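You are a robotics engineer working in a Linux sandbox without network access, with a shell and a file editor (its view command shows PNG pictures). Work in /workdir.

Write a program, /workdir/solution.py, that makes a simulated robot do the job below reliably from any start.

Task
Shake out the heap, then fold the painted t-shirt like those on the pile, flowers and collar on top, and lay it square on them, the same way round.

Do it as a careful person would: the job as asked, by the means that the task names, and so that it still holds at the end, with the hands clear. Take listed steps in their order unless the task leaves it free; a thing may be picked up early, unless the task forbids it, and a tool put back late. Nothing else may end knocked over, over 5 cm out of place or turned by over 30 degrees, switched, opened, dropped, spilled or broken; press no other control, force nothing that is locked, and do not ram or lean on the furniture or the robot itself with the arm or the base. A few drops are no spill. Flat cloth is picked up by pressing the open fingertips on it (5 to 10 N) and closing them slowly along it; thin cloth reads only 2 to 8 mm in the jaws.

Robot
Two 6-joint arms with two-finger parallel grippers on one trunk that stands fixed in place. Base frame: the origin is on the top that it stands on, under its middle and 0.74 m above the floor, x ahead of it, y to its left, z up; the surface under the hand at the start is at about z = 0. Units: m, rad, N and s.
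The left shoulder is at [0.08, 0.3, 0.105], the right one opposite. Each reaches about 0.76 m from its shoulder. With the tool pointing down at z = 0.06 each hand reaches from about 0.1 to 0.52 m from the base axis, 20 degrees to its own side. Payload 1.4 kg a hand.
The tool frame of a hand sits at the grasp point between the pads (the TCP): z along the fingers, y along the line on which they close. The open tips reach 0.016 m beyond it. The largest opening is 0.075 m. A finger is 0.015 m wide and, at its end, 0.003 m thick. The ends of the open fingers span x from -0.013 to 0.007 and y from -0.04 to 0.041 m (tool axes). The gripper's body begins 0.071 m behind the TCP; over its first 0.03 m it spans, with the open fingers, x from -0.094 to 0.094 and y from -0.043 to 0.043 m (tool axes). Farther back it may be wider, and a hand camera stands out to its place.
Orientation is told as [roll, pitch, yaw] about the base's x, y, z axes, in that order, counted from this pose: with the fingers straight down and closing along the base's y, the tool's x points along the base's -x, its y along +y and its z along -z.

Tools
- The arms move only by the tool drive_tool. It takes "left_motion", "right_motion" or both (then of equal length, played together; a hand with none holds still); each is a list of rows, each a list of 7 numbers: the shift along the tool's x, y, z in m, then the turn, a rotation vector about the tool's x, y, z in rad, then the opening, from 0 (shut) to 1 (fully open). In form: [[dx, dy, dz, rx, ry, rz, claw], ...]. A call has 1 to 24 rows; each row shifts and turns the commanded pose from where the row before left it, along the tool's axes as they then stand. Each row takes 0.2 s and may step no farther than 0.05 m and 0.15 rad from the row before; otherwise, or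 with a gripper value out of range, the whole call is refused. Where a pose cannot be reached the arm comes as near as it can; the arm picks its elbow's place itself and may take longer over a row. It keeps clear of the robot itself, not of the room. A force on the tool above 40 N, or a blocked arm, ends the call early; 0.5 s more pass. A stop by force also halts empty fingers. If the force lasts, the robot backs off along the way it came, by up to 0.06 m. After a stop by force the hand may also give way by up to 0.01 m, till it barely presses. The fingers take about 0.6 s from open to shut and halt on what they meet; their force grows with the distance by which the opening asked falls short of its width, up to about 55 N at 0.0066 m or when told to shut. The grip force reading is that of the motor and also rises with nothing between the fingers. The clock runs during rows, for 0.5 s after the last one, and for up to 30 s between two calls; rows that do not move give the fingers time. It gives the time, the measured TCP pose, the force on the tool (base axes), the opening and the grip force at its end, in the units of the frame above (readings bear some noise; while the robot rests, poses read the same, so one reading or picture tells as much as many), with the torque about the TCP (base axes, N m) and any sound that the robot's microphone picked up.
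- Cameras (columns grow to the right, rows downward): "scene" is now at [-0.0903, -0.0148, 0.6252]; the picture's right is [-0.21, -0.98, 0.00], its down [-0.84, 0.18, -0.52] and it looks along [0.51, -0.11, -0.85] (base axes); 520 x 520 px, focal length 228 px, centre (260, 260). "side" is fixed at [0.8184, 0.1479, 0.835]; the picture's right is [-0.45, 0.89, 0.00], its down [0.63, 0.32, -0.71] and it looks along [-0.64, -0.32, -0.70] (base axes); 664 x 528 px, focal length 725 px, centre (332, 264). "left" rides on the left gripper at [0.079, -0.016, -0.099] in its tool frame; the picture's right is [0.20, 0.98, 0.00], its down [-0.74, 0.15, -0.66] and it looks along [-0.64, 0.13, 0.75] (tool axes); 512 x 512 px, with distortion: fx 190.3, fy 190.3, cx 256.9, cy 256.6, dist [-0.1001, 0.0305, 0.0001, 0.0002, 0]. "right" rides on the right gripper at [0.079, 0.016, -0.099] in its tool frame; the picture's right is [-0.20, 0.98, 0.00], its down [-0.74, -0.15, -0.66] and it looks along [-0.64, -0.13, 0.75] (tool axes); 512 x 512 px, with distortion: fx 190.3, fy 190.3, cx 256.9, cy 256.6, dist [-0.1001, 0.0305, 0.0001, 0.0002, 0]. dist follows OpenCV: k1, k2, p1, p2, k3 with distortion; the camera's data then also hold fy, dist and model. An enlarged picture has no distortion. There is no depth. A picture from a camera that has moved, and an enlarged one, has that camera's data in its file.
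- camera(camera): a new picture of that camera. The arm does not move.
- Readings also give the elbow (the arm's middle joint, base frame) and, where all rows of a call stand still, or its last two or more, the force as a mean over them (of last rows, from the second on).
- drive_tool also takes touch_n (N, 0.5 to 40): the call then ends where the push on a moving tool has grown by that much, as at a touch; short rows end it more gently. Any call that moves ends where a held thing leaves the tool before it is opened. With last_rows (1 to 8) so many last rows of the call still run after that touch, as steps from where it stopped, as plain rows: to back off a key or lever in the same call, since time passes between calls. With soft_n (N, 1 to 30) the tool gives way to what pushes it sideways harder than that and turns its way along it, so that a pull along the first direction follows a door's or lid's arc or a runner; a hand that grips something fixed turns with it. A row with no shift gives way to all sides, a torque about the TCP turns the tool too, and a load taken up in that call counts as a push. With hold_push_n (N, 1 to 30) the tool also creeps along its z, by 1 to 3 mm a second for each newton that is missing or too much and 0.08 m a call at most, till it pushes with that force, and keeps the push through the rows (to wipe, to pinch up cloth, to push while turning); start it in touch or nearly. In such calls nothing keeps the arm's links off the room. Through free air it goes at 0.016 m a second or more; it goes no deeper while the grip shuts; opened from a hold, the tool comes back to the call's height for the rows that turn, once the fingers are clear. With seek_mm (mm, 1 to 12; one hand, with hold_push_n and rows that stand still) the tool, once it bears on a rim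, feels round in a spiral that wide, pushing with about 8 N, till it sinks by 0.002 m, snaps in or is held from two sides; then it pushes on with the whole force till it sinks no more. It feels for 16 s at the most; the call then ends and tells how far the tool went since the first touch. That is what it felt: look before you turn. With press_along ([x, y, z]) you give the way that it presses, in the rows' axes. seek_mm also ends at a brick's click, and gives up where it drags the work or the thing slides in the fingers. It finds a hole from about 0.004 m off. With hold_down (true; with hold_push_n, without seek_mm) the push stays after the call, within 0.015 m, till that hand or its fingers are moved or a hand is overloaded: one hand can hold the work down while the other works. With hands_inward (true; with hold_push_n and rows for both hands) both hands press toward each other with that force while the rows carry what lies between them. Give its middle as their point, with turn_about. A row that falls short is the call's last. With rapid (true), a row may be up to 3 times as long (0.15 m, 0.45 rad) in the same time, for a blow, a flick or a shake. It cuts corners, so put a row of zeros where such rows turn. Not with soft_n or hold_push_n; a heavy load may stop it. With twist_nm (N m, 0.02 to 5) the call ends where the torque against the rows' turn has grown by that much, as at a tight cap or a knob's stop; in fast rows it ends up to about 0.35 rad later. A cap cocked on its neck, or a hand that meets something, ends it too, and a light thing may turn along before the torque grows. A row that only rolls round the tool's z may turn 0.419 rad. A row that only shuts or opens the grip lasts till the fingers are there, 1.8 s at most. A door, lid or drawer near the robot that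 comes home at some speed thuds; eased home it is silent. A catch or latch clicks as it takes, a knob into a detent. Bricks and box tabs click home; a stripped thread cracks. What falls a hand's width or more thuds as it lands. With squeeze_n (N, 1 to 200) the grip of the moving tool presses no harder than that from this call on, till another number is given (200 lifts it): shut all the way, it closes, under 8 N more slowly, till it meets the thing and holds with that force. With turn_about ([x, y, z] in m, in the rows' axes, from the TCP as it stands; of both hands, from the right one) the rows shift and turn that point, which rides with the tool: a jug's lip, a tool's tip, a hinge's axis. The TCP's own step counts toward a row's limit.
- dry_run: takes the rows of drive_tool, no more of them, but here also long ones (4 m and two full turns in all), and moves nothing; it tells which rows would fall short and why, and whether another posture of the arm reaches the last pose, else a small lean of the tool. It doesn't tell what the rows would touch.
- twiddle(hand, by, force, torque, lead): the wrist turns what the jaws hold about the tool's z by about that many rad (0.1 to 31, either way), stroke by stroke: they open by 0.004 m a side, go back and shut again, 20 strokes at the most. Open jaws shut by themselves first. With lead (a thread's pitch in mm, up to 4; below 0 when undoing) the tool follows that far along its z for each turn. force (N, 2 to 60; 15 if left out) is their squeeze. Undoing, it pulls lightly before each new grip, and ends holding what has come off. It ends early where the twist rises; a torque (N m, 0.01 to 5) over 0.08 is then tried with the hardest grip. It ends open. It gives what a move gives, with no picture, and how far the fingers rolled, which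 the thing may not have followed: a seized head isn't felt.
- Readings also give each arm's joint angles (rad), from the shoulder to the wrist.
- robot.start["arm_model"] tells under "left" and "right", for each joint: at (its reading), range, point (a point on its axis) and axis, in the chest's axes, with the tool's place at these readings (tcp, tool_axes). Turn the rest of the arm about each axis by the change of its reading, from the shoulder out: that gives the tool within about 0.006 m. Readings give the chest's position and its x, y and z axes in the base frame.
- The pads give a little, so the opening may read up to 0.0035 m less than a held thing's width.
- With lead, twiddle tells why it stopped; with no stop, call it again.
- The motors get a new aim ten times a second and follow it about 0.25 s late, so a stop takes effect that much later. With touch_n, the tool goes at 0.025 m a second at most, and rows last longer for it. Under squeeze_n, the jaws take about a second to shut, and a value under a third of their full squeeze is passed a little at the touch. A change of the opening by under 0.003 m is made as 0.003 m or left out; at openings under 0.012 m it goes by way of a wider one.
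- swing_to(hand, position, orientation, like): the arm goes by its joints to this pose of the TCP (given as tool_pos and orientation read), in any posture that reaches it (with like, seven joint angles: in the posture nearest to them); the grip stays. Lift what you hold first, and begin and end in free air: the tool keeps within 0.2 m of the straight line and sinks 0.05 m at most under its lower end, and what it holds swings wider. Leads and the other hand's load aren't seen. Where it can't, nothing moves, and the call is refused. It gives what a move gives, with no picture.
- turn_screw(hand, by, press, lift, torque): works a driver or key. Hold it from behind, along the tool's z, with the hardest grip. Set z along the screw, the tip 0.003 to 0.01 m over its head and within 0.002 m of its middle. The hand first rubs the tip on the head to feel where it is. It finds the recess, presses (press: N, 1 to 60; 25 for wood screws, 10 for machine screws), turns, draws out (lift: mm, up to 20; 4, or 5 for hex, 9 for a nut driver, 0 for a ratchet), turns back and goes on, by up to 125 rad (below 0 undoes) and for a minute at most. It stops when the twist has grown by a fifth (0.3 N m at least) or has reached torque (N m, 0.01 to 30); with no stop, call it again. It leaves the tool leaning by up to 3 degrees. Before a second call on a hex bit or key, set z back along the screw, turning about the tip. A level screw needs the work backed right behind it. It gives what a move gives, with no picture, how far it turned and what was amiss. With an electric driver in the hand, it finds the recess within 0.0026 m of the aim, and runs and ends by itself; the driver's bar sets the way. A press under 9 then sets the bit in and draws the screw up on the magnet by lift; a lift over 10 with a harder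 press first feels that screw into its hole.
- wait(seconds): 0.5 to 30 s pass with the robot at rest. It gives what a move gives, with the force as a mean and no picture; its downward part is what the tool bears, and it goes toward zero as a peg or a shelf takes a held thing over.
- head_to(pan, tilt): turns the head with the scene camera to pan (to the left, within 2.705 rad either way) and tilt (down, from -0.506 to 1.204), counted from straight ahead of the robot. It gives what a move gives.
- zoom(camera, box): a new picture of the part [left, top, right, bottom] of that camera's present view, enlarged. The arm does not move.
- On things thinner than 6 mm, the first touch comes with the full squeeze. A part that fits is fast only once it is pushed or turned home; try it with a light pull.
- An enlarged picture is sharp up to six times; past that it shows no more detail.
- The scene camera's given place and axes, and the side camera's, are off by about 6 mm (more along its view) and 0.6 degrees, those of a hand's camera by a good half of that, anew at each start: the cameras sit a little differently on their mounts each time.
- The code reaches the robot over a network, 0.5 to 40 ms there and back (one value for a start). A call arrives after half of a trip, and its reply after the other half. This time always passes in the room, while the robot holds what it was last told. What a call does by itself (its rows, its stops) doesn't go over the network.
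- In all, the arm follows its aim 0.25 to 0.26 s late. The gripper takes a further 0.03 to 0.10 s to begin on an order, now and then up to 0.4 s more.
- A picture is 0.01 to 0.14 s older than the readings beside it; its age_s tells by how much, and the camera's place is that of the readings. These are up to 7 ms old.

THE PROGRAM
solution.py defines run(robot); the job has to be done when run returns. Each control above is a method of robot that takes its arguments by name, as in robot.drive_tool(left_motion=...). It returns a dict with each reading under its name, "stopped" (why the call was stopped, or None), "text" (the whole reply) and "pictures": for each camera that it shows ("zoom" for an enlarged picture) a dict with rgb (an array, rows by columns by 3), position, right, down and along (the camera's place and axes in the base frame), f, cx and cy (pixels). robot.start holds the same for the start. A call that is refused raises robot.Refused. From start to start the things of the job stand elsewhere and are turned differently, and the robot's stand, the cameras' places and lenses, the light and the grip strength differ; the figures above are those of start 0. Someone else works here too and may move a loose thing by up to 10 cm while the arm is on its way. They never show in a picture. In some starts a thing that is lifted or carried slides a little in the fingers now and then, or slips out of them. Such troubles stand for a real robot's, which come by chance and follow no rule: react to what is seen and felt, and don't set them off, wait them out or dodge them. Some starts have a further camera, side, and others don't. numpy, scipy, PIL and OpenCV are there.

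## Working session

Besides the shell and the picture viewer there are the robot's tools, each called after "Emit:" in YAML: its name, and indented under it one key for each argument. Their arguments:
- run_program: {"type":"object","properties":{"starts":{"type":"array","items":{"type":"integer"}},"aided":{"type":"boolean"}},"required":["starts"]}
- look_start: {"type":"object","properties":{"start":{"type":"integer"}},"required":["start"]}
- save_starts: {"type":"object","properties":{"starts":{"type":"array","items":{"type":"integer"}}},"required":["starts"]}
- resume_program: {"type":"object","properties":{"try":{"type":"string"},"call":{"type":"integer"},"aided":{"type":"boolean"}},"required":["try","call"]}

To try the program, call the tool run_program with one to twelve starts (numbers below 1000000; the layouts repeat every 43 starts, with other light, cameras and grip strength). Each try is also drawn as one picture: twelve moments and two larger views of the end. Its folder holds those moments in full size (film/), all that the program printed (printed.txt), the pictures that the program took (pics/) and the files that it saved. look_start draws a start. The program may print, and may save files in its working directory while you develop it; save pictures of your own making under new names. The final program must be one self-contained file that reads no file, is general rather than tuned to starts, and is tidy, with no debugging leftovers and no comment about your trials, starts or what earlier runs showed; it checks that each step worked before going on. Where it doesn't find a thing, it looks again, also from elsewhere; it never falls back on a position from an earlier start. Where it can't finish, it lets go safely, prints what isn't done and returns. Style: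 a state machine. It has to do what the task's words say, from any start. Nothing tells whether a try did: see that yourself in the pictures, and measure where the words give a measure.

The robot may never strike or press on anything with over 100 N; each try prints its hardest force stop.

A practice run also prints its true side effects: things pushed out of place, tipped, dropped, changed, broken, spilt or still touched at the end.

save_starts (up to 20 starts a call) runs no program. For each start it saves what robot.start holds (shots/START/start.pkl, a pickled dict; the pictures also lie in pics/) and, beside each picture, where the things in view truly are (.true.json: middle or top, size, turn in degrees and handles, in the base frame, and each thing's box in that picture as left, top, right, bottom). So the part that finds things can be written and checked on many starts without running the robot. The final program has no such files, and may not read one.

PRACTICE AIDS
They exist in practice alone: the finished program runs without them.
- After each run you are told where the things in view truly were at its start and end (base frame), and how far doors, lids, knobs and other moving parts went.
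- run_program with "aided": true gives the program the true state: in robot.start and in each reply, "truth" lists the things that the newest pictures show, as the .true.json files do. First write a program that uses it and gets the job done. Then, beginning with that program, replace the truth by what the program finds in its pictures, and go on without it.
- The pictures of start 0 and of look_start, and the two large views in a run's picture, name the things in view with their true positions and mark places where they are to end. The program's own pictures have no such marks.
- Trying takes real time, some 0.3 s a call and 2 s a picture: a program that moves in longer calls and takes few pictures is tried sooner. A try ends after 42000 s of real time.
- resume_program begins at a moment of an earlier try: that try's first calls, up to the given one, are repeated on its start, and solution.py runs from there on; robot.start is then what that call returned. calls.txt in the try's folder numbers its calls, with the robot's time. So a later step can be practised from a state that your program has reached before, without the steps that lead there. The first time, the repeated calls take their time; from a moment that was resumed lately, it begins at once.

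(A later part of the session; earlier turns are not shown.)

```bash
cd /workdir/dev; ls -lt | head -40; wc -l p1.py p2.py p3.py p4.py p5.py; cat mk.sh
```

```text
total 18892
-rw-r--r-- 1 agent agent     674 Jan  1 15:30 t26.py
-rw-r--r-- 1 agent agent  496848 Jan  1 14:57 m.png
-rw-r--r-- 1 agent agent   17363 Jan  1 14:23 p5.py
-rw-r--r-- 1 agent agent   13382 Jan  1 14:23 p4.py
-rw-r--r-- 1 agent agent   20358 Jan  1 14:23 p3.py
-rw-r--r-- 1 agent agent     137 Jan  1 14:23 r.py
-rw-r--r-- 1 agent agent   11691 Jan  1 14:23 p1.py
-rw-r--r-- 1 agent agent   17299 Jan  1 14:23 old_p5_A.txt
-rw-r--r-- 1 agent agent     773 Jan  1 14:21 t25.py
-rw-r--r-- 1 agent agent     958 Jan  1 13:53 t15.py
-rw-r--r-- 1 agent agent    5466 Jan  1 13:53 e3.py
-rw-r--r-- 1 agent agent   17824 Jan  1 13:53 p2.py
-rw-r--r-- 1 agent agent     700 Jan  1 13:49 t24.py
-rw-r--r-- 1 agent agent     710 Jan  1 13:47 t23.py
-rw-r--r-- 1 agent agent    1380 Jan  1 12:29 t22.py
-rw-r--r-- 1 agent agent     797 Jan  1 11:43 z.py
-rw-r--r-- 1 agent agent    2181 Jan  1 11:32 fake.py
-rw-r--r-- 1 agent agent      69 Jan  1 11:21 e5.py
-rw-r--r-- 1 agent agent     746 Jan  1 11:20 fr.py
-rw-r--r-- 1 agent agent    1342 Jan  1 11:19 t21.py
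-rwxr-xr-x 1 agent agent     137 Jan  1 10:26 lg.sh
-rw-r--r-- 1 agent agent    1685 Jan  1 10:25 hook.py
-rw-r--r-- 1 agent agent    1963 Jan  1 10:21 t20.py
-rw-r--r-- 1 agent agent    1497 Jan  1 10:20 t19.py
-rw-r--r-- 1 agent agent    1965 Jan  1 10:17 e6.py
-rw-r--r-- 1 agent agent     816 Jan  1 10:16 t18.py
-rw-r--r-- 1 agent agent 2419158 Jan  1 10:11 m2.png
-rw-r--r-- 1 agent agent 2871572 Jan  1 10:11 m1.png
-rw-r--r-- 1 agent agent     571 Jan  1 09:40 t17.py
-rwxr-xr-x 1 agent agent     263 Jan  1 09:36 fk.sh
-rw-r--r-- 1 agent agent    2122 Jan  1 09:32 t16.py
-rw-r--r-- 1 agent agent    9529 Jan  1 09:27 old_p4.txt
-rw-r--r-- 1 agent agent   14574 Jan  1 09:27 old_p3.txt
-rw-r--r-- 1 agent agent    1685 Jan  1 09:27 t14.py
-rw-r--r-- 1 agent agent    1644 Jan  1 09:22 t13.py
-rw-r--r-- 1 agent agent     940 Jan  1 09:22 t12.py
-rw-r--r-- 1 agent agent    1931 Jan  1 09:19 e2.py
-rw-r--r-- 1 agent agent     450 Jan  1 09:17 t11.py
-rw-r--r-- 1 agent agent     625 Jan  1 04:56 t10.py
  258 p1.py
  353 p2.py
  350 p3.py
  248 p4.py
  320 p5.py
 1529 total
#!/bin/bash
cd /workdir/dev; cat p[0-9].py hook.py "$@" > ../solution.py; python3 -m py_compile ../solution.py && echo built
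```

```bash
cd /workdir/dev; cat p1.py p2.py
```

```text
"""Shake out a t-shirt, fold it like those on the pile and lay it on them."""
from contextlib import suppress

import cv2
import numpy as np
from scipy import ndimage
from scipy.optimize import least_squares
from scipy.spatial.distance import cdist
from scipy.spatial.transform import Rotation

HANDS = ("left", "right")
OTHER = {"left": "right", "right": "left"}
SIDE = {"left": 1.0, "right": -1.0}
UP = np.array([0.0, 0.0, 1.0])


class Setback(Exception):
    """A step did not work; the state machine looks again and decides anew."""


# ---------------------------------------------------------------- geometry

def unit(v):
    return np.asarray(v, float) / max(np.linalg.norm(v), 1e-9)


def norm(v):
    return np.linalg.norm(v, axis=-1)


def across(v):
    return np.stack([-v[..., 1], v[..., 0]], -1)


def heading(angle):
    return np.stack([np.cos(angle), np.sin(angle)], -1)


def bearing(v):
    return np.arctan2(v[..., 1], v[..., 0])


def spun(v, angle):
    return v * np.cos(angle)[..., None] + across(v) * np.sin(angle)[..., None]


def wrap(angle):
    return (angle + np.pi) % (2 * np.pi) - np.pi


def at(xy, z):
    xy = np.asarray(xy, float)
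    return np.stack(np.broadcast_arrays(xy[..., 0], xy[..., 1], z), -1)


def turn(axis, angle):
    """Rotation matrices about the x (0), y (1) or z (2) axis."""
    angle = np.asarray(angle, float)
    i, j = (axis + 1) % 3, (axis + 2) % 3
    m = np.zeros(angle.shape + (3, 3))
    m[..., axis, axis] = 1
    m[..., i, i] = m[..., j, j] = np.cos(angle)
    m[..., j, i] = np.sin(angle)
    m[..., i, j] = -np.sin(angle)
    return m


def rotvec(start, end):
    return Rotation.from_matrix(start.T @ end).as_rotvec()


# -------------------------------------------------------------- kinematics
# Poses are those of the point between the fingertips.

DOWN = np.diag([-1.0, 1.0, -1.0])
BASE = {"left": np.array([0.06, 0.3]), "right": np.array([0.06, -0.3])}
SHOULDER = (0.02, 0.105)
UPPER_ARM, FOREARM, FOREARM_BEND, WRIST = 0.264, 0.2522, 0.2402, 0.074
TIP = np.array([0.002, 0.0, 0.016])
WRIST_TO_TIP = np.array([0.044, 0.0, 0.1663]) + TIP
JOINT_LOW = np.array([-2.5, -1.536, 0.5, -1.536, -1.536, -2.059])
JOINT_HIGH = np.array([2.5, 2.059, 3.054, 1.536, 1.536, 2.059])
STIFFNESS = np.array([80.0, 80.0, 80.0, 10.0, 10.0, 10.0])
OPENING = 0.075


def inverse(hand, point, axes):
    """Joint angles for one pose or a stack of them; a straight elbow if too far."""
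    wrist = point - axes @ WRIST_TO_TIP
    dx, dy = wrist[..., 0] - BASE[hand][0], wrist[..., 1] - BASE[hand][1]
    swing = np.arctan2(dy, dx)
    m = turn(2, -swing) @ axes
    pitch = (np.arctan2(m[..., 0, 2], m[..., 2, 2]) + 1.2) % (2 * np.pi) - 1.2
    out = np.hypot(dx, dy) - SHOULDER[0] - WRIST * np.sin(pitch)
    up = wrist[..., 2] - SHOULDER[1] - WRIST * np.cos(pitch)
    bend = np.arccos(np.clip((out ** 2 + up ** 2 - UPPER_ARM ** 2 - FOREARM ** 2)
                             / (2 * UPPER_ARM * FOREARM), -1, 1))
    shoulder = np.arctan2(out, up) - np.arctan2(FOREARM * np.sin(bend), UPPER_ARM + FOREARM * np.cos(bend))
    elbow = bend + FOREARM_BEND
    return np.stack([swing, shoulder, elbow, pitch - shoulder - elbow,
                     -np.arcsin(np.clip(m[..., 1, 2], -1, 1)),
                     np.arctan2(m[..., 1, 0], m[..., 1, 1])], -1)


# Balls wrap each arm from foot to wrist and then the hand: motor, plate, camera stalk, camera, fingers and tips.
HAND = np.array([(-0.046, 0.0, -0.135, 0.036), *[(x, y, -0.092, 0.028) for x in (-0.075, -0.018) for y in (-0.025, 0.025)],
                 (0.035, -0.011, -0.128, 0.016), (0.085, -0.017, -0.125, 0.019), (-0.017, 0.0, -0.056, 0.037), (0.0, 0.0, -0.006, 0.012)])
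BALLS = np.r_[0.095, 0.046, 0.035, 0.065, 0.05, 0.05, 0.04, 0.05, 0.038, 0.04, HAND[:, 3]]
# The camera's pole and the plates that the arms stand on.
TRUNK = np.array([(0.0, 0.0, 0.02, 0.085), (-0.01, 0.0, 0.08, 0.065), (-0.025, 0.0, 0.16, 0.055), (-0.04, 0.0, 0.24, 0.04),
                  (-0.055, 0.0, 0.32, 0.035), (0.065, 0.225, 0.0, 0.07), (0.065, -0.225, 0.0, 0.07)])


def forward(hand, q):
    """Fingertip point, tool axes and the middles of the balls that wrap the arm from foot to tip."""
    swing = q[..., 0]

    def link(length, angle):
        return length * np.stack([np.sin(angle) * np.cos(swing), np.sin(angle) * np.sin(swing), np.cos(angle)], -1)

    fore = q[..., 1] + q[..., 2]
    pitch = fore + q[..., 3]
    axes = turn(2, swing) @ turn(1, pitch) @ turn(0, q[..., 4]) @ turn(2, q[..., 5])
    shoulder = at(BASE[hand], SHOULDER[1]) + link(SHOULDER[0], np.pi / 2 + 0 * swing)
    elbow = shoulder + link(UPPER_ARM, q[..., 1])
    hump = elbow + link(0.04, fore - np.pi / 2)
    end = elbow + link(FOREARM, fore - FOREARM_BEND)
    wrist = end + link(WRIST, pitch)
    tip = wrist + axes @ WRIST_TO_TIP
    balls = [at(BASE[hand], 0.02) + 0 * tip, shoulder, (2 * shoulder + elbow) / 3, (shoulder + 2 * elbow) / 3,
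             hump, (2 * hump + end) / 3, (hump + 2 * end) / 3, end, wrist, wrist + link(0.06, pitch - np.pi / 2)]
    return tip, axes, np.concatenate([np.stack(balls, -2), tip[..., None, :] + HAND[:, :3] * [1, SIDE[hand], 1] @ axes.swapaxes(-1, -2)], -2)


def gap(these, their_radii, those, radii):
    """The least gap between two sets of balls."""
    squares = (these ** 2).sum(-1)[..., None] + (those ** 2).sum(-1)[..., None, :] - 2 * these @ those.swapaxes(-1, -2)
    return (np.sqrt(np.abs(squares)) - (their_radii[:, None] + radii)).min((-1, -2))


def apart(left, right):
    """The least gap between the two arms in these poses."""
    balls = [forward(hand, inverse(hand, *pose))[2] for hand, pose in zip(HANDS, (left, right))]
    return gap(balls[0], BALLS, balls[1], BALLS)


def crowding(left, right):
    """Zero where the two arms keep well clear of each other, else a measure of how near they come."""
    return 1.5 * (0.026 - apart(left, right)).clip(0)


class Room:
    """The table top as four edges, and the walls that stand along some of them."""
    SHELF_DEPTH, SHELF_HEIGHT = 0.115, 0.435

    def __init__(self, normals, offsets, walled):
        self.normals, self.offsets, self.walled = normals, offsets, walled
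        self.hemmed_in = {hand: self.from_walls(BASE[hand]) < 0.25 for hand in HANDS}
        self.pile = None

    def from_walls(self, xy):
        return (self.offsets - xy @ self.normals.T)[..., self.walled].min(-1, initial=1.0)

    def inside(self, xy):
        """How far points lie inside the table's edges."""
        return (self.offsets - np.asarray(xy)[..., :2] @ self.normals.T).min(-1)

    def clearance(self, balls):
        """The least gap between the arm and a wall, or a shelf that the wall may carry."""
        apart = self.offsets[self.walled] - balls[..., 4:, :2] @ self.normals[self.walled].T
        beside, below = apart - self.SHELF_DEPTH, self.SHELF_HEIGHT - balls[..., 4:, 2:]
        shelf = np.where((beside > 0) & (below > 0), np.hypot(beside, below), np.maximum(beside, below))
        return (np.minimum(apart - 0.02, shelf) - BALLS[4:, None]).min((-1, -2), initial=1.0)

    def fault(self, hand, point, axes):
        """Zero where the arm can take a pose in safety, else a measure of what is amiss."""
        q = inverse(hand, point, axes)
        tip, _, balls = forward(hand, q)
        limits = np.maximum(JOINT_LOW + 0.05 - q, q - JOINT_HIGH + 0.05).clip(0).sum(-1)
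        limits += self.hemmed_in[hand] * (-q[..., 1]).clip(0)
        low = (BALLS[4:-1] - 0.005 + np.minimum(point[..., 2:], 0) - balls[..., 4:-1, 2]).clip(0).max(-1)
        if self.pile:
            low += (BALLS[7:-2] - self.pile.clearance(balls[..., 7:-2, :])).clip(0).max(-1)
        own = np.minimum(gap(balls[..., 7:, :], BALLS[7:], balls[..., :4, :], BALLS[:4]) - 0.02,
                         gap(balls[..., 4:, :], BALLS[4:], TRUNK[:, :3], TRUNK[:, 3]) - 0.005)
        outward = point[..., :2] - BASE[hand]
        folded = (0.07 - ((balls[..., 8, :2] - BASE[hand]) * outward).sum(-1) / (norm(outward) + 1e-6)).clip(0)
        return (folded + 0.3 * limits + (norm(tip - point) - 1e-4).clip(0) + low
                + 2 * (0.02 - self.clearance(balls)).clip(0) + (-own).clip(0) + (0.13 - norm(outward)).clip(0))

    def lean(self, hand, point, angles):
        """The attitude leant in or out as little as lets the arm reach the point, and the fault left."""
        angles = np.clip(angles, [-1.2, -1.3, -1.9], [2.2, 1.3, 1.9])
        if self.fault(hand, point, tool_axes(hand, point, angles)) == 0:
            return angles, 0.0
        options = np.tile(angles, (90, 1))
        options[:, 0] = np.linspace(-0.8, 2.0, 90)
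        faults = self.fault(hand, point, tool_axes(hand, point, options))
        best = np.argmin(faults * 200 + np.abs(options[:, 0] - angles[0]))
        return options[best], faults[best]

    def lean_along(self, hand, points, angles):
        """The attitudes along a way, leant smoothly in or out where reach and walls demand it."""
        if self.fault(hand, points, tool_axes(hand, points, angles))[1:].max() < 1e-3:
            return angles
        leans = np.arange(-20, 21) * 0.04
        options = angles[:, None] + leans[:, None] * [1, 0, 0]
        costs = 200 * self.fault(hand, points[:, None], tool_axes(hand, points[:, None], options)) + np.abs(leans)
        costs[0, leans != 0] = np.inf
        costs[-1] *= 20
        change = np.abs(leans[:, None] - leans)
        change = np.where(change < 0.13, 10 * change ** 2, np.inf)
        for i in range(1, len(costs)):
            costs[i] += (costs[i - 1] + change).min(1)
        picks = [costs[-1].argmin()]
        for row in costs[-2::-1]:
            picks.append((row + change[picks[-1]]).argmin())
        return options[np.arange(len(points)), picks[::-1]]


def tool_axes(hand, point, angles):
    """Tool axes from an attitude: outward tilt, sideways tilt and roll in the arm's own plane."""
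    angles = np.asarray(angles, float)
    return (turn(2, bearing(np.asarray(point)[..., :2] - BASE[hand])) @ turn(1, np.pi - angles[..., 0])
            @ turn(0, angles[..., 1]) @ turn(2, angles[..., 2]))


def attitude(hand, point, axes):
    m = turn(2, -bearing(np.asarray(point)[..., :2] - BASE[hand])) @ axes
    return np.stack([np.arctan2(m[..., 0, 2], -m[..., 2, 2]), -np.arcsin(np.clip(m[..., 1, 2], -1, 1)),
                     np.arctan2(m[..., 1, 0], m[..., 1, 1])], -1)


def along_jaws(axes, way):
    """The direction in which the jaws open that is nearer to a level way."""
    return axes[..., 1] * np.sign(axes[..., :2, 1] @ way)[..., None]


class Reach:
    """A table of how hard it is for each hand to bring its fingertips to a point."""
    LOW, STEP, SHAPE = np.array([-0.06, -0.57, 0.0]), np.array([0.025, 0.025, 0.06]), (33, 47, 12)

    def __init__(self, room):
        points = self.LOW + self.STEP * np.moveaxis(np.indices(self.SHAPE), 0, -1)
        self.costs = {}
        for hand in HANDS:
            costs = np.full(self.SHAPE, 10.0)
            for tilt in np.arange(-0.64, 1.9, 0.08):
                axes = tool_axes(hand, points, [tilt, 0, 0])
                awkward = 1.5 * (abs(tilt) - 0.3 - 4 * points[..., 2]).clip(0)
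                hopeful = (costs > awkward) & (inverse(hand, points, axes)[..., 3] < JOINT_HIGH[3])
                faults = room.fault(hand, points[hopeful], axes[hopeful])
                costs[hopeful] = np.minimum(costs[hopeful], awkward[hopeful] + 100 * faults)
            self.costs[hand] = costs

    def cost(self, hand, points):
        cells = np.moveaxis((points - self.LOW) / self.STEP, -1, 0)
        return ndimage.map_coordinates(self.costs[hand], cells.reshape(3, -1), order=1, cval=10).reshape(cells.shape[1:])


# ------------------------------------------------------------------ vision

class Grid:
    """A view from straight above: rows run against x, columns against y."""

    def __init__(self, x_range, y_range, step):
        self.step = step
        self.corner = np.array([x_range[1], y_range[1]])
        rows, cols = np.mgrid[:round((x_range[1] - x_range[0]) / step), :round((y_range[1] - y_range[0]) / step)]
        self.xy = self.corner - step * np.stack([rows, cols], -1)
        self.shape = rows.shape

    def cell(self, xy):
        return (self.corner - np.asarray(xy)[..., :2]) / self.step

    def sample(self, image, xy):
        cell = np.moveaxis(self.cell(xy), -1, 0)
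        flat = ndimage.map_coordinates(image.astype(np.float32, copy=False), cell.reshape(2, -1), order=1, mode="nearest")
        return flat.reshape(cell.shape[1:])

    def fill(self, polygon):
        mask = np.zeros(self.shape, np.uint8)
        cv2.fillPoly(mask, [np.round(self.cell(polygon)[:, ::-1] * 16).astype(np.int32)], 1, shift=4)
        return mask > 0

    def depth(self, mask):
        """Signed distance to the mask's rim, positive inside."""
        inner, outer = (cv2.distanceTransform(m.astype(np.uint8), cv2.DIST_L2, 5) for m in (mask, ~mask))
        return np.where(mask, inner - 0.5, 0.5 - outer).clip(-1e3, 1e3) * np.float32(self.step)

    def outline(self, mask):
        """The largest outer contour, counterclockwise from above."""
        contours = cv2.findContours(mask.astype(np.uint8), cv2.RETR_EXTERNAL, cv2.CHAIN_APPROX_NONE)[0]
        return self.corner - self.step * max(contours, key=cv2.contourArea)[:, 0, ::-1]

    def area(self, mask):
        return mask.sum() * self.step ** 2


def project(picture, points, error=np.zeros(6)):
    """Pixels of points; error is the turn and shift of the camera on its mount."""
    d = (points - picture["position"] - error[3:]) @ Rotation.from_rotvec(error[:3]).as_matrix()
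    depth = np.maximum(d @ picture["along"], 1e-3)
    return np.stack([d @ picture["right"] / depth * picture["f"] + picture["cx"],
                     d @ picture["down"] / depth * picture["f"] + picture["cy"]], -1)


def top_view(picture, grid, z=0.0, error=np.zeros(6)):
    """The picture laid on a level plane, and where on that plane it shows anything."""
    pixels = project(picture, np.dstack([grid.xy, np.full(grid.shape, z)]), error).astype(np.float32)
    height, width = picture["rgb"].shape[:2]
    seen = ((pixels > 0) & (pixels < [width - 1, height - 1])).all(-1)
    return cv2.remap(picture["rgb"], pixels, None, cv2.INTER_LINEAR, borderMode=cv2.BORDER_REPLICATE), seen


def hues(rgb, blur=1.0):
    """Blueness and greenness, which shade does not change."""
    red, green, blue = np.moveaxis(np.log(cv2.GaussianBlur(rgb.astype(np.float32), (0, 0), blur) + 8), -1, 0)
    return blue - red, green - (blue + red) / 2


def blobs(mask, least):
    """The connected parts of at least so many cells, the largest first."""
    count, labels, stats, _ = cv2.connectedComponentsWithStats(mask.astype(np.uint8))
    order = 1 + np.argsort(-stats[1:, cv2.CC_STAT_AREA])
    return [labels == i for i in order if stats[i, cv2.CC_STAT_AREA] >= least]


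def morph(mask, operation, radius):
    kernel = cv2.getStructuringElement(cv2.MORPH_ELLIPSE, (2 * radius + 1, 2 * radius + 1))
    return cv2.morphologyEx(mask.astype(np.uint8), operation, kernel) > 0


def find_table(picture):
    """The room around the table, and the blueness of the table top in this light."""
    grid = Grid((-0.6, 1.2), (-1.0, 1.0), 0.006)
    rgb, seen = top_view(picture, grid)
    blue, green = hues(rgb, 1.5)
    x, y = np.moveaxis(grid.xy, -1, 0)
    near = seen & (np.abs(x - 0.08) < 0.1) & (np.abs(y) < 0.18) & (blue < np.median(blue[seen]) + 0.15)
    near &= rgb[..., 1] > 0.7 * np.median(rgb[..., 1][near])
    table_blue = np.median(blue[near])
    blue, green = blue - table_blue, green - np.median(green[near])
    lit = seen & (rgb[..., 1] > 0.6 * np.median(rgb[..., 1][near])) & (blue < 0.12)
    votes = np.where((blue > -0.09) & (green > -0.028), 1.0, -1.0)[lit][::3]
    points = grid.xy[lit][::3]

    def rectangle(angle):
        normals = np.array([heading(angle + k * np.pi / 2) for k in range(4)])
        spans, offsets, steps = points @ normals.T, np.full(4, 0.3), np.arange(0, 1.2, 0.005)
        for k in list(range(4)) * 2:
            within = (np.delete(spans - offsets, k, 1) < 0).all(1)
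            gain = np.cumsum(np.histogram(spans[within, k], steps, weights=votes[within])[0])
            offsets[k] = steps[1 + np.argmax(gain)]
        return votes[(spans < offsets).all(1)].sum(), angle, normals, offsets

    rough = max(map(rectangle, np.radians(np.arange(0, 90, 5))), key=lambda r: r[0])[1]
    normals, offsets = max(map(rectangle, rough + np.radians(np.arange(-3, 3.1, 0.5))), key=lambda r: r[0])[2:]
    beyond = grid.xy @ normals.T - offsets
    walled = np.zeros(4, bool)
    for k in range(4):
        strip = (beyond[..., k] > 0.02) & (beyond[..., k] < 0.1) & (np.delete(beyond, k, -1) < 0).all(-1)
        floor = (blue[strip & seen] < -0.1).sum()
        shown = (strip & seen).sum()
        walled[k] = floor <= 0.15 * shown and (shown > 0.1 * strip.sum() or normals[k, 0] > -0.3)
    return Room(normals, offsets, walled), table_blue


def find_fingertip(picture, tip, pointing):
    """The pixel where the shut fingers end, as a sharp dark wedge near the given point; None if unclear."""
    expected = project(picture, tip)
    way = unit(expected - project(picture, tip - 0.05 * pointing))
    millimetre = np.array([way, across(way)]) * 0.001 * picture["f"] / norm(tip - picture["position"])
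    pixels = expected + np.moveaxis(np.mgrid[-50:50:0.5, -50:50:0.5], 0, -1) @ millimetre
    light = np.log(cv2.GaussianBlur(picture["rgb"].max(2).astype(np.float32), (0, 0), 1.5) + 8)
    light = cv2.remap(light, pixels.astype(np.float32), None, cv2.INTER_LINEAR, borderMode=cv2.BORDER_REPLICATE)

    def beside(ahead, aside):
        return light[44 + 2 * ahead:156 + 2 * ahead, 44 + 2 * aside:156 + 2 * aside]

    inside = np.max([beside(-1, 0), beside(-3, -1), beside(-3, 1), beside(-6, 0), beside(-12, 0), beside(-20, 0)], 0)
    ahead = np.min([beside(2, 0), beside(2, -4), beside(2, 4), beside(6, 0)], 0)
    flanks = np.min([beside(-2, -10), beside(-2, 10), beside(-7, -14), beside(-7, 14)], 0)
    contrast = np.minimum(ahead, flanks + 0.1) - inside
    if contrast.max() < 0.22:
        return None
    row, col = 44 + np.array(np.unravel_index(contrast.argmax(), contrast.shape))
    slope = np.gradient(light[row - 8:row - 3].mean(0))
    edges = col - 24 + np.argmin(slope[col - 24:col]), col + np.argmax(slope[col:col + 24])
    return pixels[row, sum(edges) // 2] if 8 < edges[1] - edges[0] < 30 else None


class Eye:
    """The scene camera, which looks at the table through enlarged pictures."""
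    GRID = Grid((-0.16, 0.86), (-0.62, 0.62), 0.002)

    def __init__(self, robot):
        self.robot = robot
        self.error = np.zeros(6)
        self.face(0.0, 0.98)
        self.room, self.table_blue = find_table(self.whole)

    def face(self, pan, tilt):
        self.robot.head_to(pan=pan, tilt=tilt)
        self.whole = self.robot.camera(camera="scene")["pictures"]["scene"]

    def close_up(self, points):
        """An enlarged picture that holds all the points."""
        pixels = project(self.whole, np.asarray(points), self.error)
        size = np.array(self.whole["rgb"].shape[1::-1])
        half = np.minimum(np.ptp(pixels, axis=0).max() / 2 + 2, size / 2)
        middle = np.clip((pixels.min(0) + pixels.max(0)) / 2, half, size - half)
        box = [float(v) for v in (*(middle - half), *(middle + half))]
        return self.robot.zoom(camera="scene", box=box)["pictures"]["zoom"]

    def uncovered(self, points, balls, radii):
        """By what angle points stand clear of the balls in the picture."""
        rays, rims = points - self.whole["position"], balls - self.whole["position"]
        cosines = (rays / norm(rays)[..., None]) @ (rims / norm(rims)[:, None]).T
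        return (np.arccos(cosines.clip(-1, 1)) - radii / norm(rims)).min(-1)

    def view(self, middle=(0.33, 0.0), radius=0.5):
        ring = [at(np.asarray(middle) + radius * heading(a), 0) for a in np.arange(12) * np.pi / 6]
        return View(self, self.close_up(ring))

    def sees_flowers(self, points):
        """Whether there is yellow paint about the points."""
        picture = self.close_up(points)
        columns, rows = project(picture, points, self.error).T
        blue, green = (ndimage.map_coordinates(hue, [rows, columns], order=1) for hue in hues(picture["rgb"]))
        blue -= self.table_blue
        return np.mean((blue < -0.25) & (green > 0.08)) > 0.01 and np.mean(blue > 0.47) > 0.5

    def onto_table(self, points):
        """Where raised points seem to lie on the table."""
        camera = self.whole["position"] + self.error[3:]
        return (camera + (points - camera) * camera[2] / (camera[2] - points[..., 2:]))[..., :2]

    def at_height(self, xy, z):
        """Where things at a height are that seem to lie on the table at xy."""
        camera = self.whole["position"] + self.error[3:]
        return camera[:2] + (xy - camera[:2]) * (1 - z / camera[2])


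class View:
    """One picture laid on the table, split into cloth and painted flowers."""

    def __init__(self, eye, picture):
        self.grid, self.picture = eye.GRID, picture
        self.rgb, self.seen = top_view(picture, self.grid, 0.0, eye.error)
        blue, green = hues(self.rgb, 0.7)
        blue -= eye.table_blue
        cloth = morph(self.seen & (blue > 0.47), cv2.MORPH_OPEN, 1)
        self.yellow = self.seen & (blue < -0.25) & (green > 0.08) & morph(cloth, cv2.MORPH_DILATE, 6)
        self.cloth = ndimage.binary_fill_holes(morph(cloth | self.yellow, cv2.MORPH_CLOSE, 2))


class Pile:
    """The folded shirts: a box whose own y axis points to the collar."""
    HEIGHT = 0.042

    def __init__(self, eye, view):
        self.eye = eye
        fits = []
        for part in blobs(view.cloth, 5000):
            flowers = eye.at_height(view.grid.xy[part & view.yellow], self.HEIGHT)
            if len(flowers) > 100:
                fits.append((*self.fit(view.grid, part), flowers))
        if not fits or min(fit[0] for fit in fits) > 0.007:
            raise Setback("the pile is not to be seen")
        _, (x, y, angle, width, length), flowers = min(fits, key=lambda fit: fit[0])
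        if width > length:
            angle, width, length = angle + np.pi / 2, length, width
        self.middle, self.size = np.array([x, y]), np.array([width, length]) + 0.012
        self.angle = angle + np.pi * ((flowers.mean(0) - self.middle) @ across(heading(angle)) > 0)
        self.flowers = (flowers[::len(flowers) // 80] - self.middle) @ self.axes

    @property
    def axes(self):
        return turn(2, self.angle)[:2, :2]

    def shadow(self, x, y, angle, width, length, heights=(0.022, 0.032)):
        """Where the box's eight corners seem to lie on the table."""
        corners = np.array([[1, 1], [-1, 1], [-1, -1], [1, -1]]) * [width / 2, length / 2] @ turn(2, angle)[:2, :2].T + [x, y]
        return np.vstack([self.eye.onto_table(at(corners, z)) for z in heights])

    def fit(self, grid, part):
        rim = grid.outline(part)[::3]
        (x, y), (width, length), degrees = cv2.minAreaRect(self.eye.at_height(rim, self.HEIGHT / 2).astype(np.float32))

        def misfit(box):
            ways = np.array([heading(box[2] + k * np.pi / 2) for k in range(4)])
            return (rim @ ways.T - (self.shadow(*box) @ ways.T).max(0)).max(1)

        box = least_squares(misfit, [x, y, np.radians(degrees), width, length], loss="cauchy", f_scale=0.002, max_nfev=25).x
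        return np.abs(misfit(box)).mean(), box

    def follow(self, view):
        """Find the pile again by its flowers, in case it has been moved; gives the share of them that shows."""
        yellow = cv2.GaussianBlur(view.yellow.astype(np.float32), (0, 0), 1.0)

        def shown(poses):
            flowers = poses[:, None, :2] + spun(self.flowers, poses[:, 2:])
            return view.grid.sample(yellow, self.eye.onto_table(at(flowers, self.HEIGHT))).mean(1)

        pose = np.r_[self.middle, self.angle]
        searches = [np.mgrid[-0.009:0.01:0.0015, -0.009:0.01:0.0015, -0.1:0.11:0.025]]
        if shown(pose[None])[0] < 0.55:
            searches.insert(0, np.mgrid[-0.128:0.13:0.008, -0.128:0.13:0.008, -0.6:0.61:0.15])
        for steps in searches:
            poses = pose + steps.reshape(3, -1).T
            shares = shown(poses)
            pose = poses[shares.argmax()]
        if shares.max() > 0.6:
            self.middle, self.angle = pose[:2], pose[2]
        return shares.max()

    def mask(self, grid):
        points = self.shadow(*self.middle, self.angle, *(self.size + 0.014), (0.0, 0.036))
        return grid.fill(cv2.convexHull(points.astype(np.float32))[:, 0])

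    def distance(self, xy):
        """How far points lie from the pile; below zero on it."""
        return (np.abs((np.asarray(xy)[..., :2] - self.middle) @ self.axes) - self.size / 2).max(-1)

    def clearance(self, points):
        """How far points are from the pile with one more shirt on it."""
        return np.hypot(self.distance(points).clip(0), (points[..., 2] - self.HEIGHT - 0.025).clip(0))


class Lie:
    """How the shirt lies: its flat pattern, placed on the table and folded over along one line at most.

    The pattern's x runs across the shirt and its y from the hem up to the collar.
    """
    SPOTS = {"nape": (0.0, -0.015), "neck": (0.054, 0.0), "shoulder": (0.145, -0.032), "cuff": (0.25, -0.1),
             "undercuff": (0.2, -0.185), "armpit": (0.16, -0.165), "hem": (0.16, -0.43)}
    INWARD = {"shoulder": (-0.44, -0.9), "cuff": (-0.96, -0.27), "hem": (-0.71, 0.71)}
    OUTLINE = np.array([*SPOTS.values(), *[(-x, y) for x, y in SPOTS.values()][:0:-1]])
    GRID = Grid((-0.5, 0.5), (-0.7, 0.3), 0.004)
    DEPTH = GRID.depth(GRID.fill(OUTLINE)) - 0.002
    RIM = GRID.outline(DEPTH > 0)[::6]

    def __init__(self, grid, mask, corners):
        rim = grid.outline(mask)
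        self.rim = rim[np.linspace(0, len(rim) - 1, 90).astype(int)]
        self.grid, self.depth = grid, grid.depth(mask)
        hull = cv2.approxPolyDP(cv2.convexHull(rim.astype(np.float32)), 0.008, True)[:, 0]
        edges = np.roll(hull, -1, 0) - hull
        lines = [(bearing(-across(e)), (rim @ unit(-across(e))).max() - 0.004) for e in edges[np.argsort(-norm(edges))[:4]]]
        guesses = []
        for point, inward, _ in corners[:6]:
            for i in (3, 4, 6, -3, -4, -6):
                before, tip, after = self.OUTLINE[[i - 1, i, i + 1]]
                angle = bearing(inward) - bearing(unit(before - tip) + unit(after - tip))
                guesses += [(*(point - spun(tip, angle)), angle, *line) for line in [(0.0, 2.0), *lines]]
        fits = np.array(guesses or [(*rim[0], 0.0, 0.0, 2.0)])
        for count in (len(fits), len(fits), 60, 60, 20, 20, 20, 8, 8, 8, 8, 8):
            gaps = self.gaps(fits[:count, None] + 0.003 * np.eye(6, 5, -1))
            slopes = (gaps[:, 1:] - gaps[:, :1]) / 0.003
            weighted = slopes / (1 + (gaps[:, :1] / (0.03 if count > 20 else 0.008)) ** 2)
            fits = fits[:count] - np.linalg.solve(weighted @ slopes.swapaxes(1, 2) + np.diag([0.3, 0.3, 0.02, 0.02, 0.3]),
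                                                  weighted @ gaps[:, 0, :, None])[..., 0]
            misfits = np.abs(self.gaps(fits)).clip(0, 0.04).mean(-1)
            fits = fits[np.argsort(misfits)]
        self.fit, self.misfit = fits[0], misfits.min()

    @staticmethod
    def beyond(fit, xy):
        """How far points of the table lie beyond the fold, and their mirror images."""
        normal = heading(fit[..., 3:4])
        over = (xy * normal).sum(-1) - fit[..., 4:5]
        return over, xy - 2 * over[..., None] * normal

    @classmethod
    def placed(cls, fit, points):
        """Where points of the pattern lie on the table."""
        xy = spun(points, fit[..., 2:3]) + fit[..., None, :2]
        over, mirrored = cls.beyond(fit, xy)
        return np.where(over[..., None] > 0, mirrored, xy)

    @classmethod
    def within(cls, fit, xy):
        """How deep points of the table lie in the unfolded pattern."""
        return cls.GRID.sample(cls.DEPTH, spun(xy - fit[..., None, :2], -fit[..., 2:3]))

    def gaps(self, fit):
        """How far the seen outline is from the model's, and the model's rim outside the seen cloth."""
        over, mirrored = self.beyond(fit, self.rim)
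        inside = np.minimum(np.maximum(self.within(fit, self.rim), self.within(fit, mirrored)), -over)
        return np.concatenate([inside, self.grid.sample(self.depth, self.placed(fit, self.RIM)).clip(None, 0)], -1)

    def unfolded(self, point):
        return spun(point, self.fit[2]) + self.fit[:2]

    def turned_over(self, point):
        return self.beyond(self.fit, self.unfolded(point)[None])[0][0] > 0

    def lies_free(self, point):
        """Whether a point of the pattern has no other layer over or under it."""
        over, mirrored = self.beyond(self.fit, self.unfolded(point)[None])
        return abs(over[0]) < 0.05 or self.within(self.fit, mirrored)[0] < -0.012

    def side_fold(self):
        """The side (1 or -1) that is folded over about as far as on the pile, or None."""
        normal = heading(self.fit[3] - self.fit[2])
        offset = self.fit[4] - heading(self.fit[3]) @ self.fit[:2]
        if abs(normal[0]) < 0.9:
            return None
        places = (offset - normal[1] * np.array([0.0, -0.43])) / normal[0]
        return np.sign(places[0]) if np.abs(np.abs(places) - 0.092).max() < 0.03 else None
```

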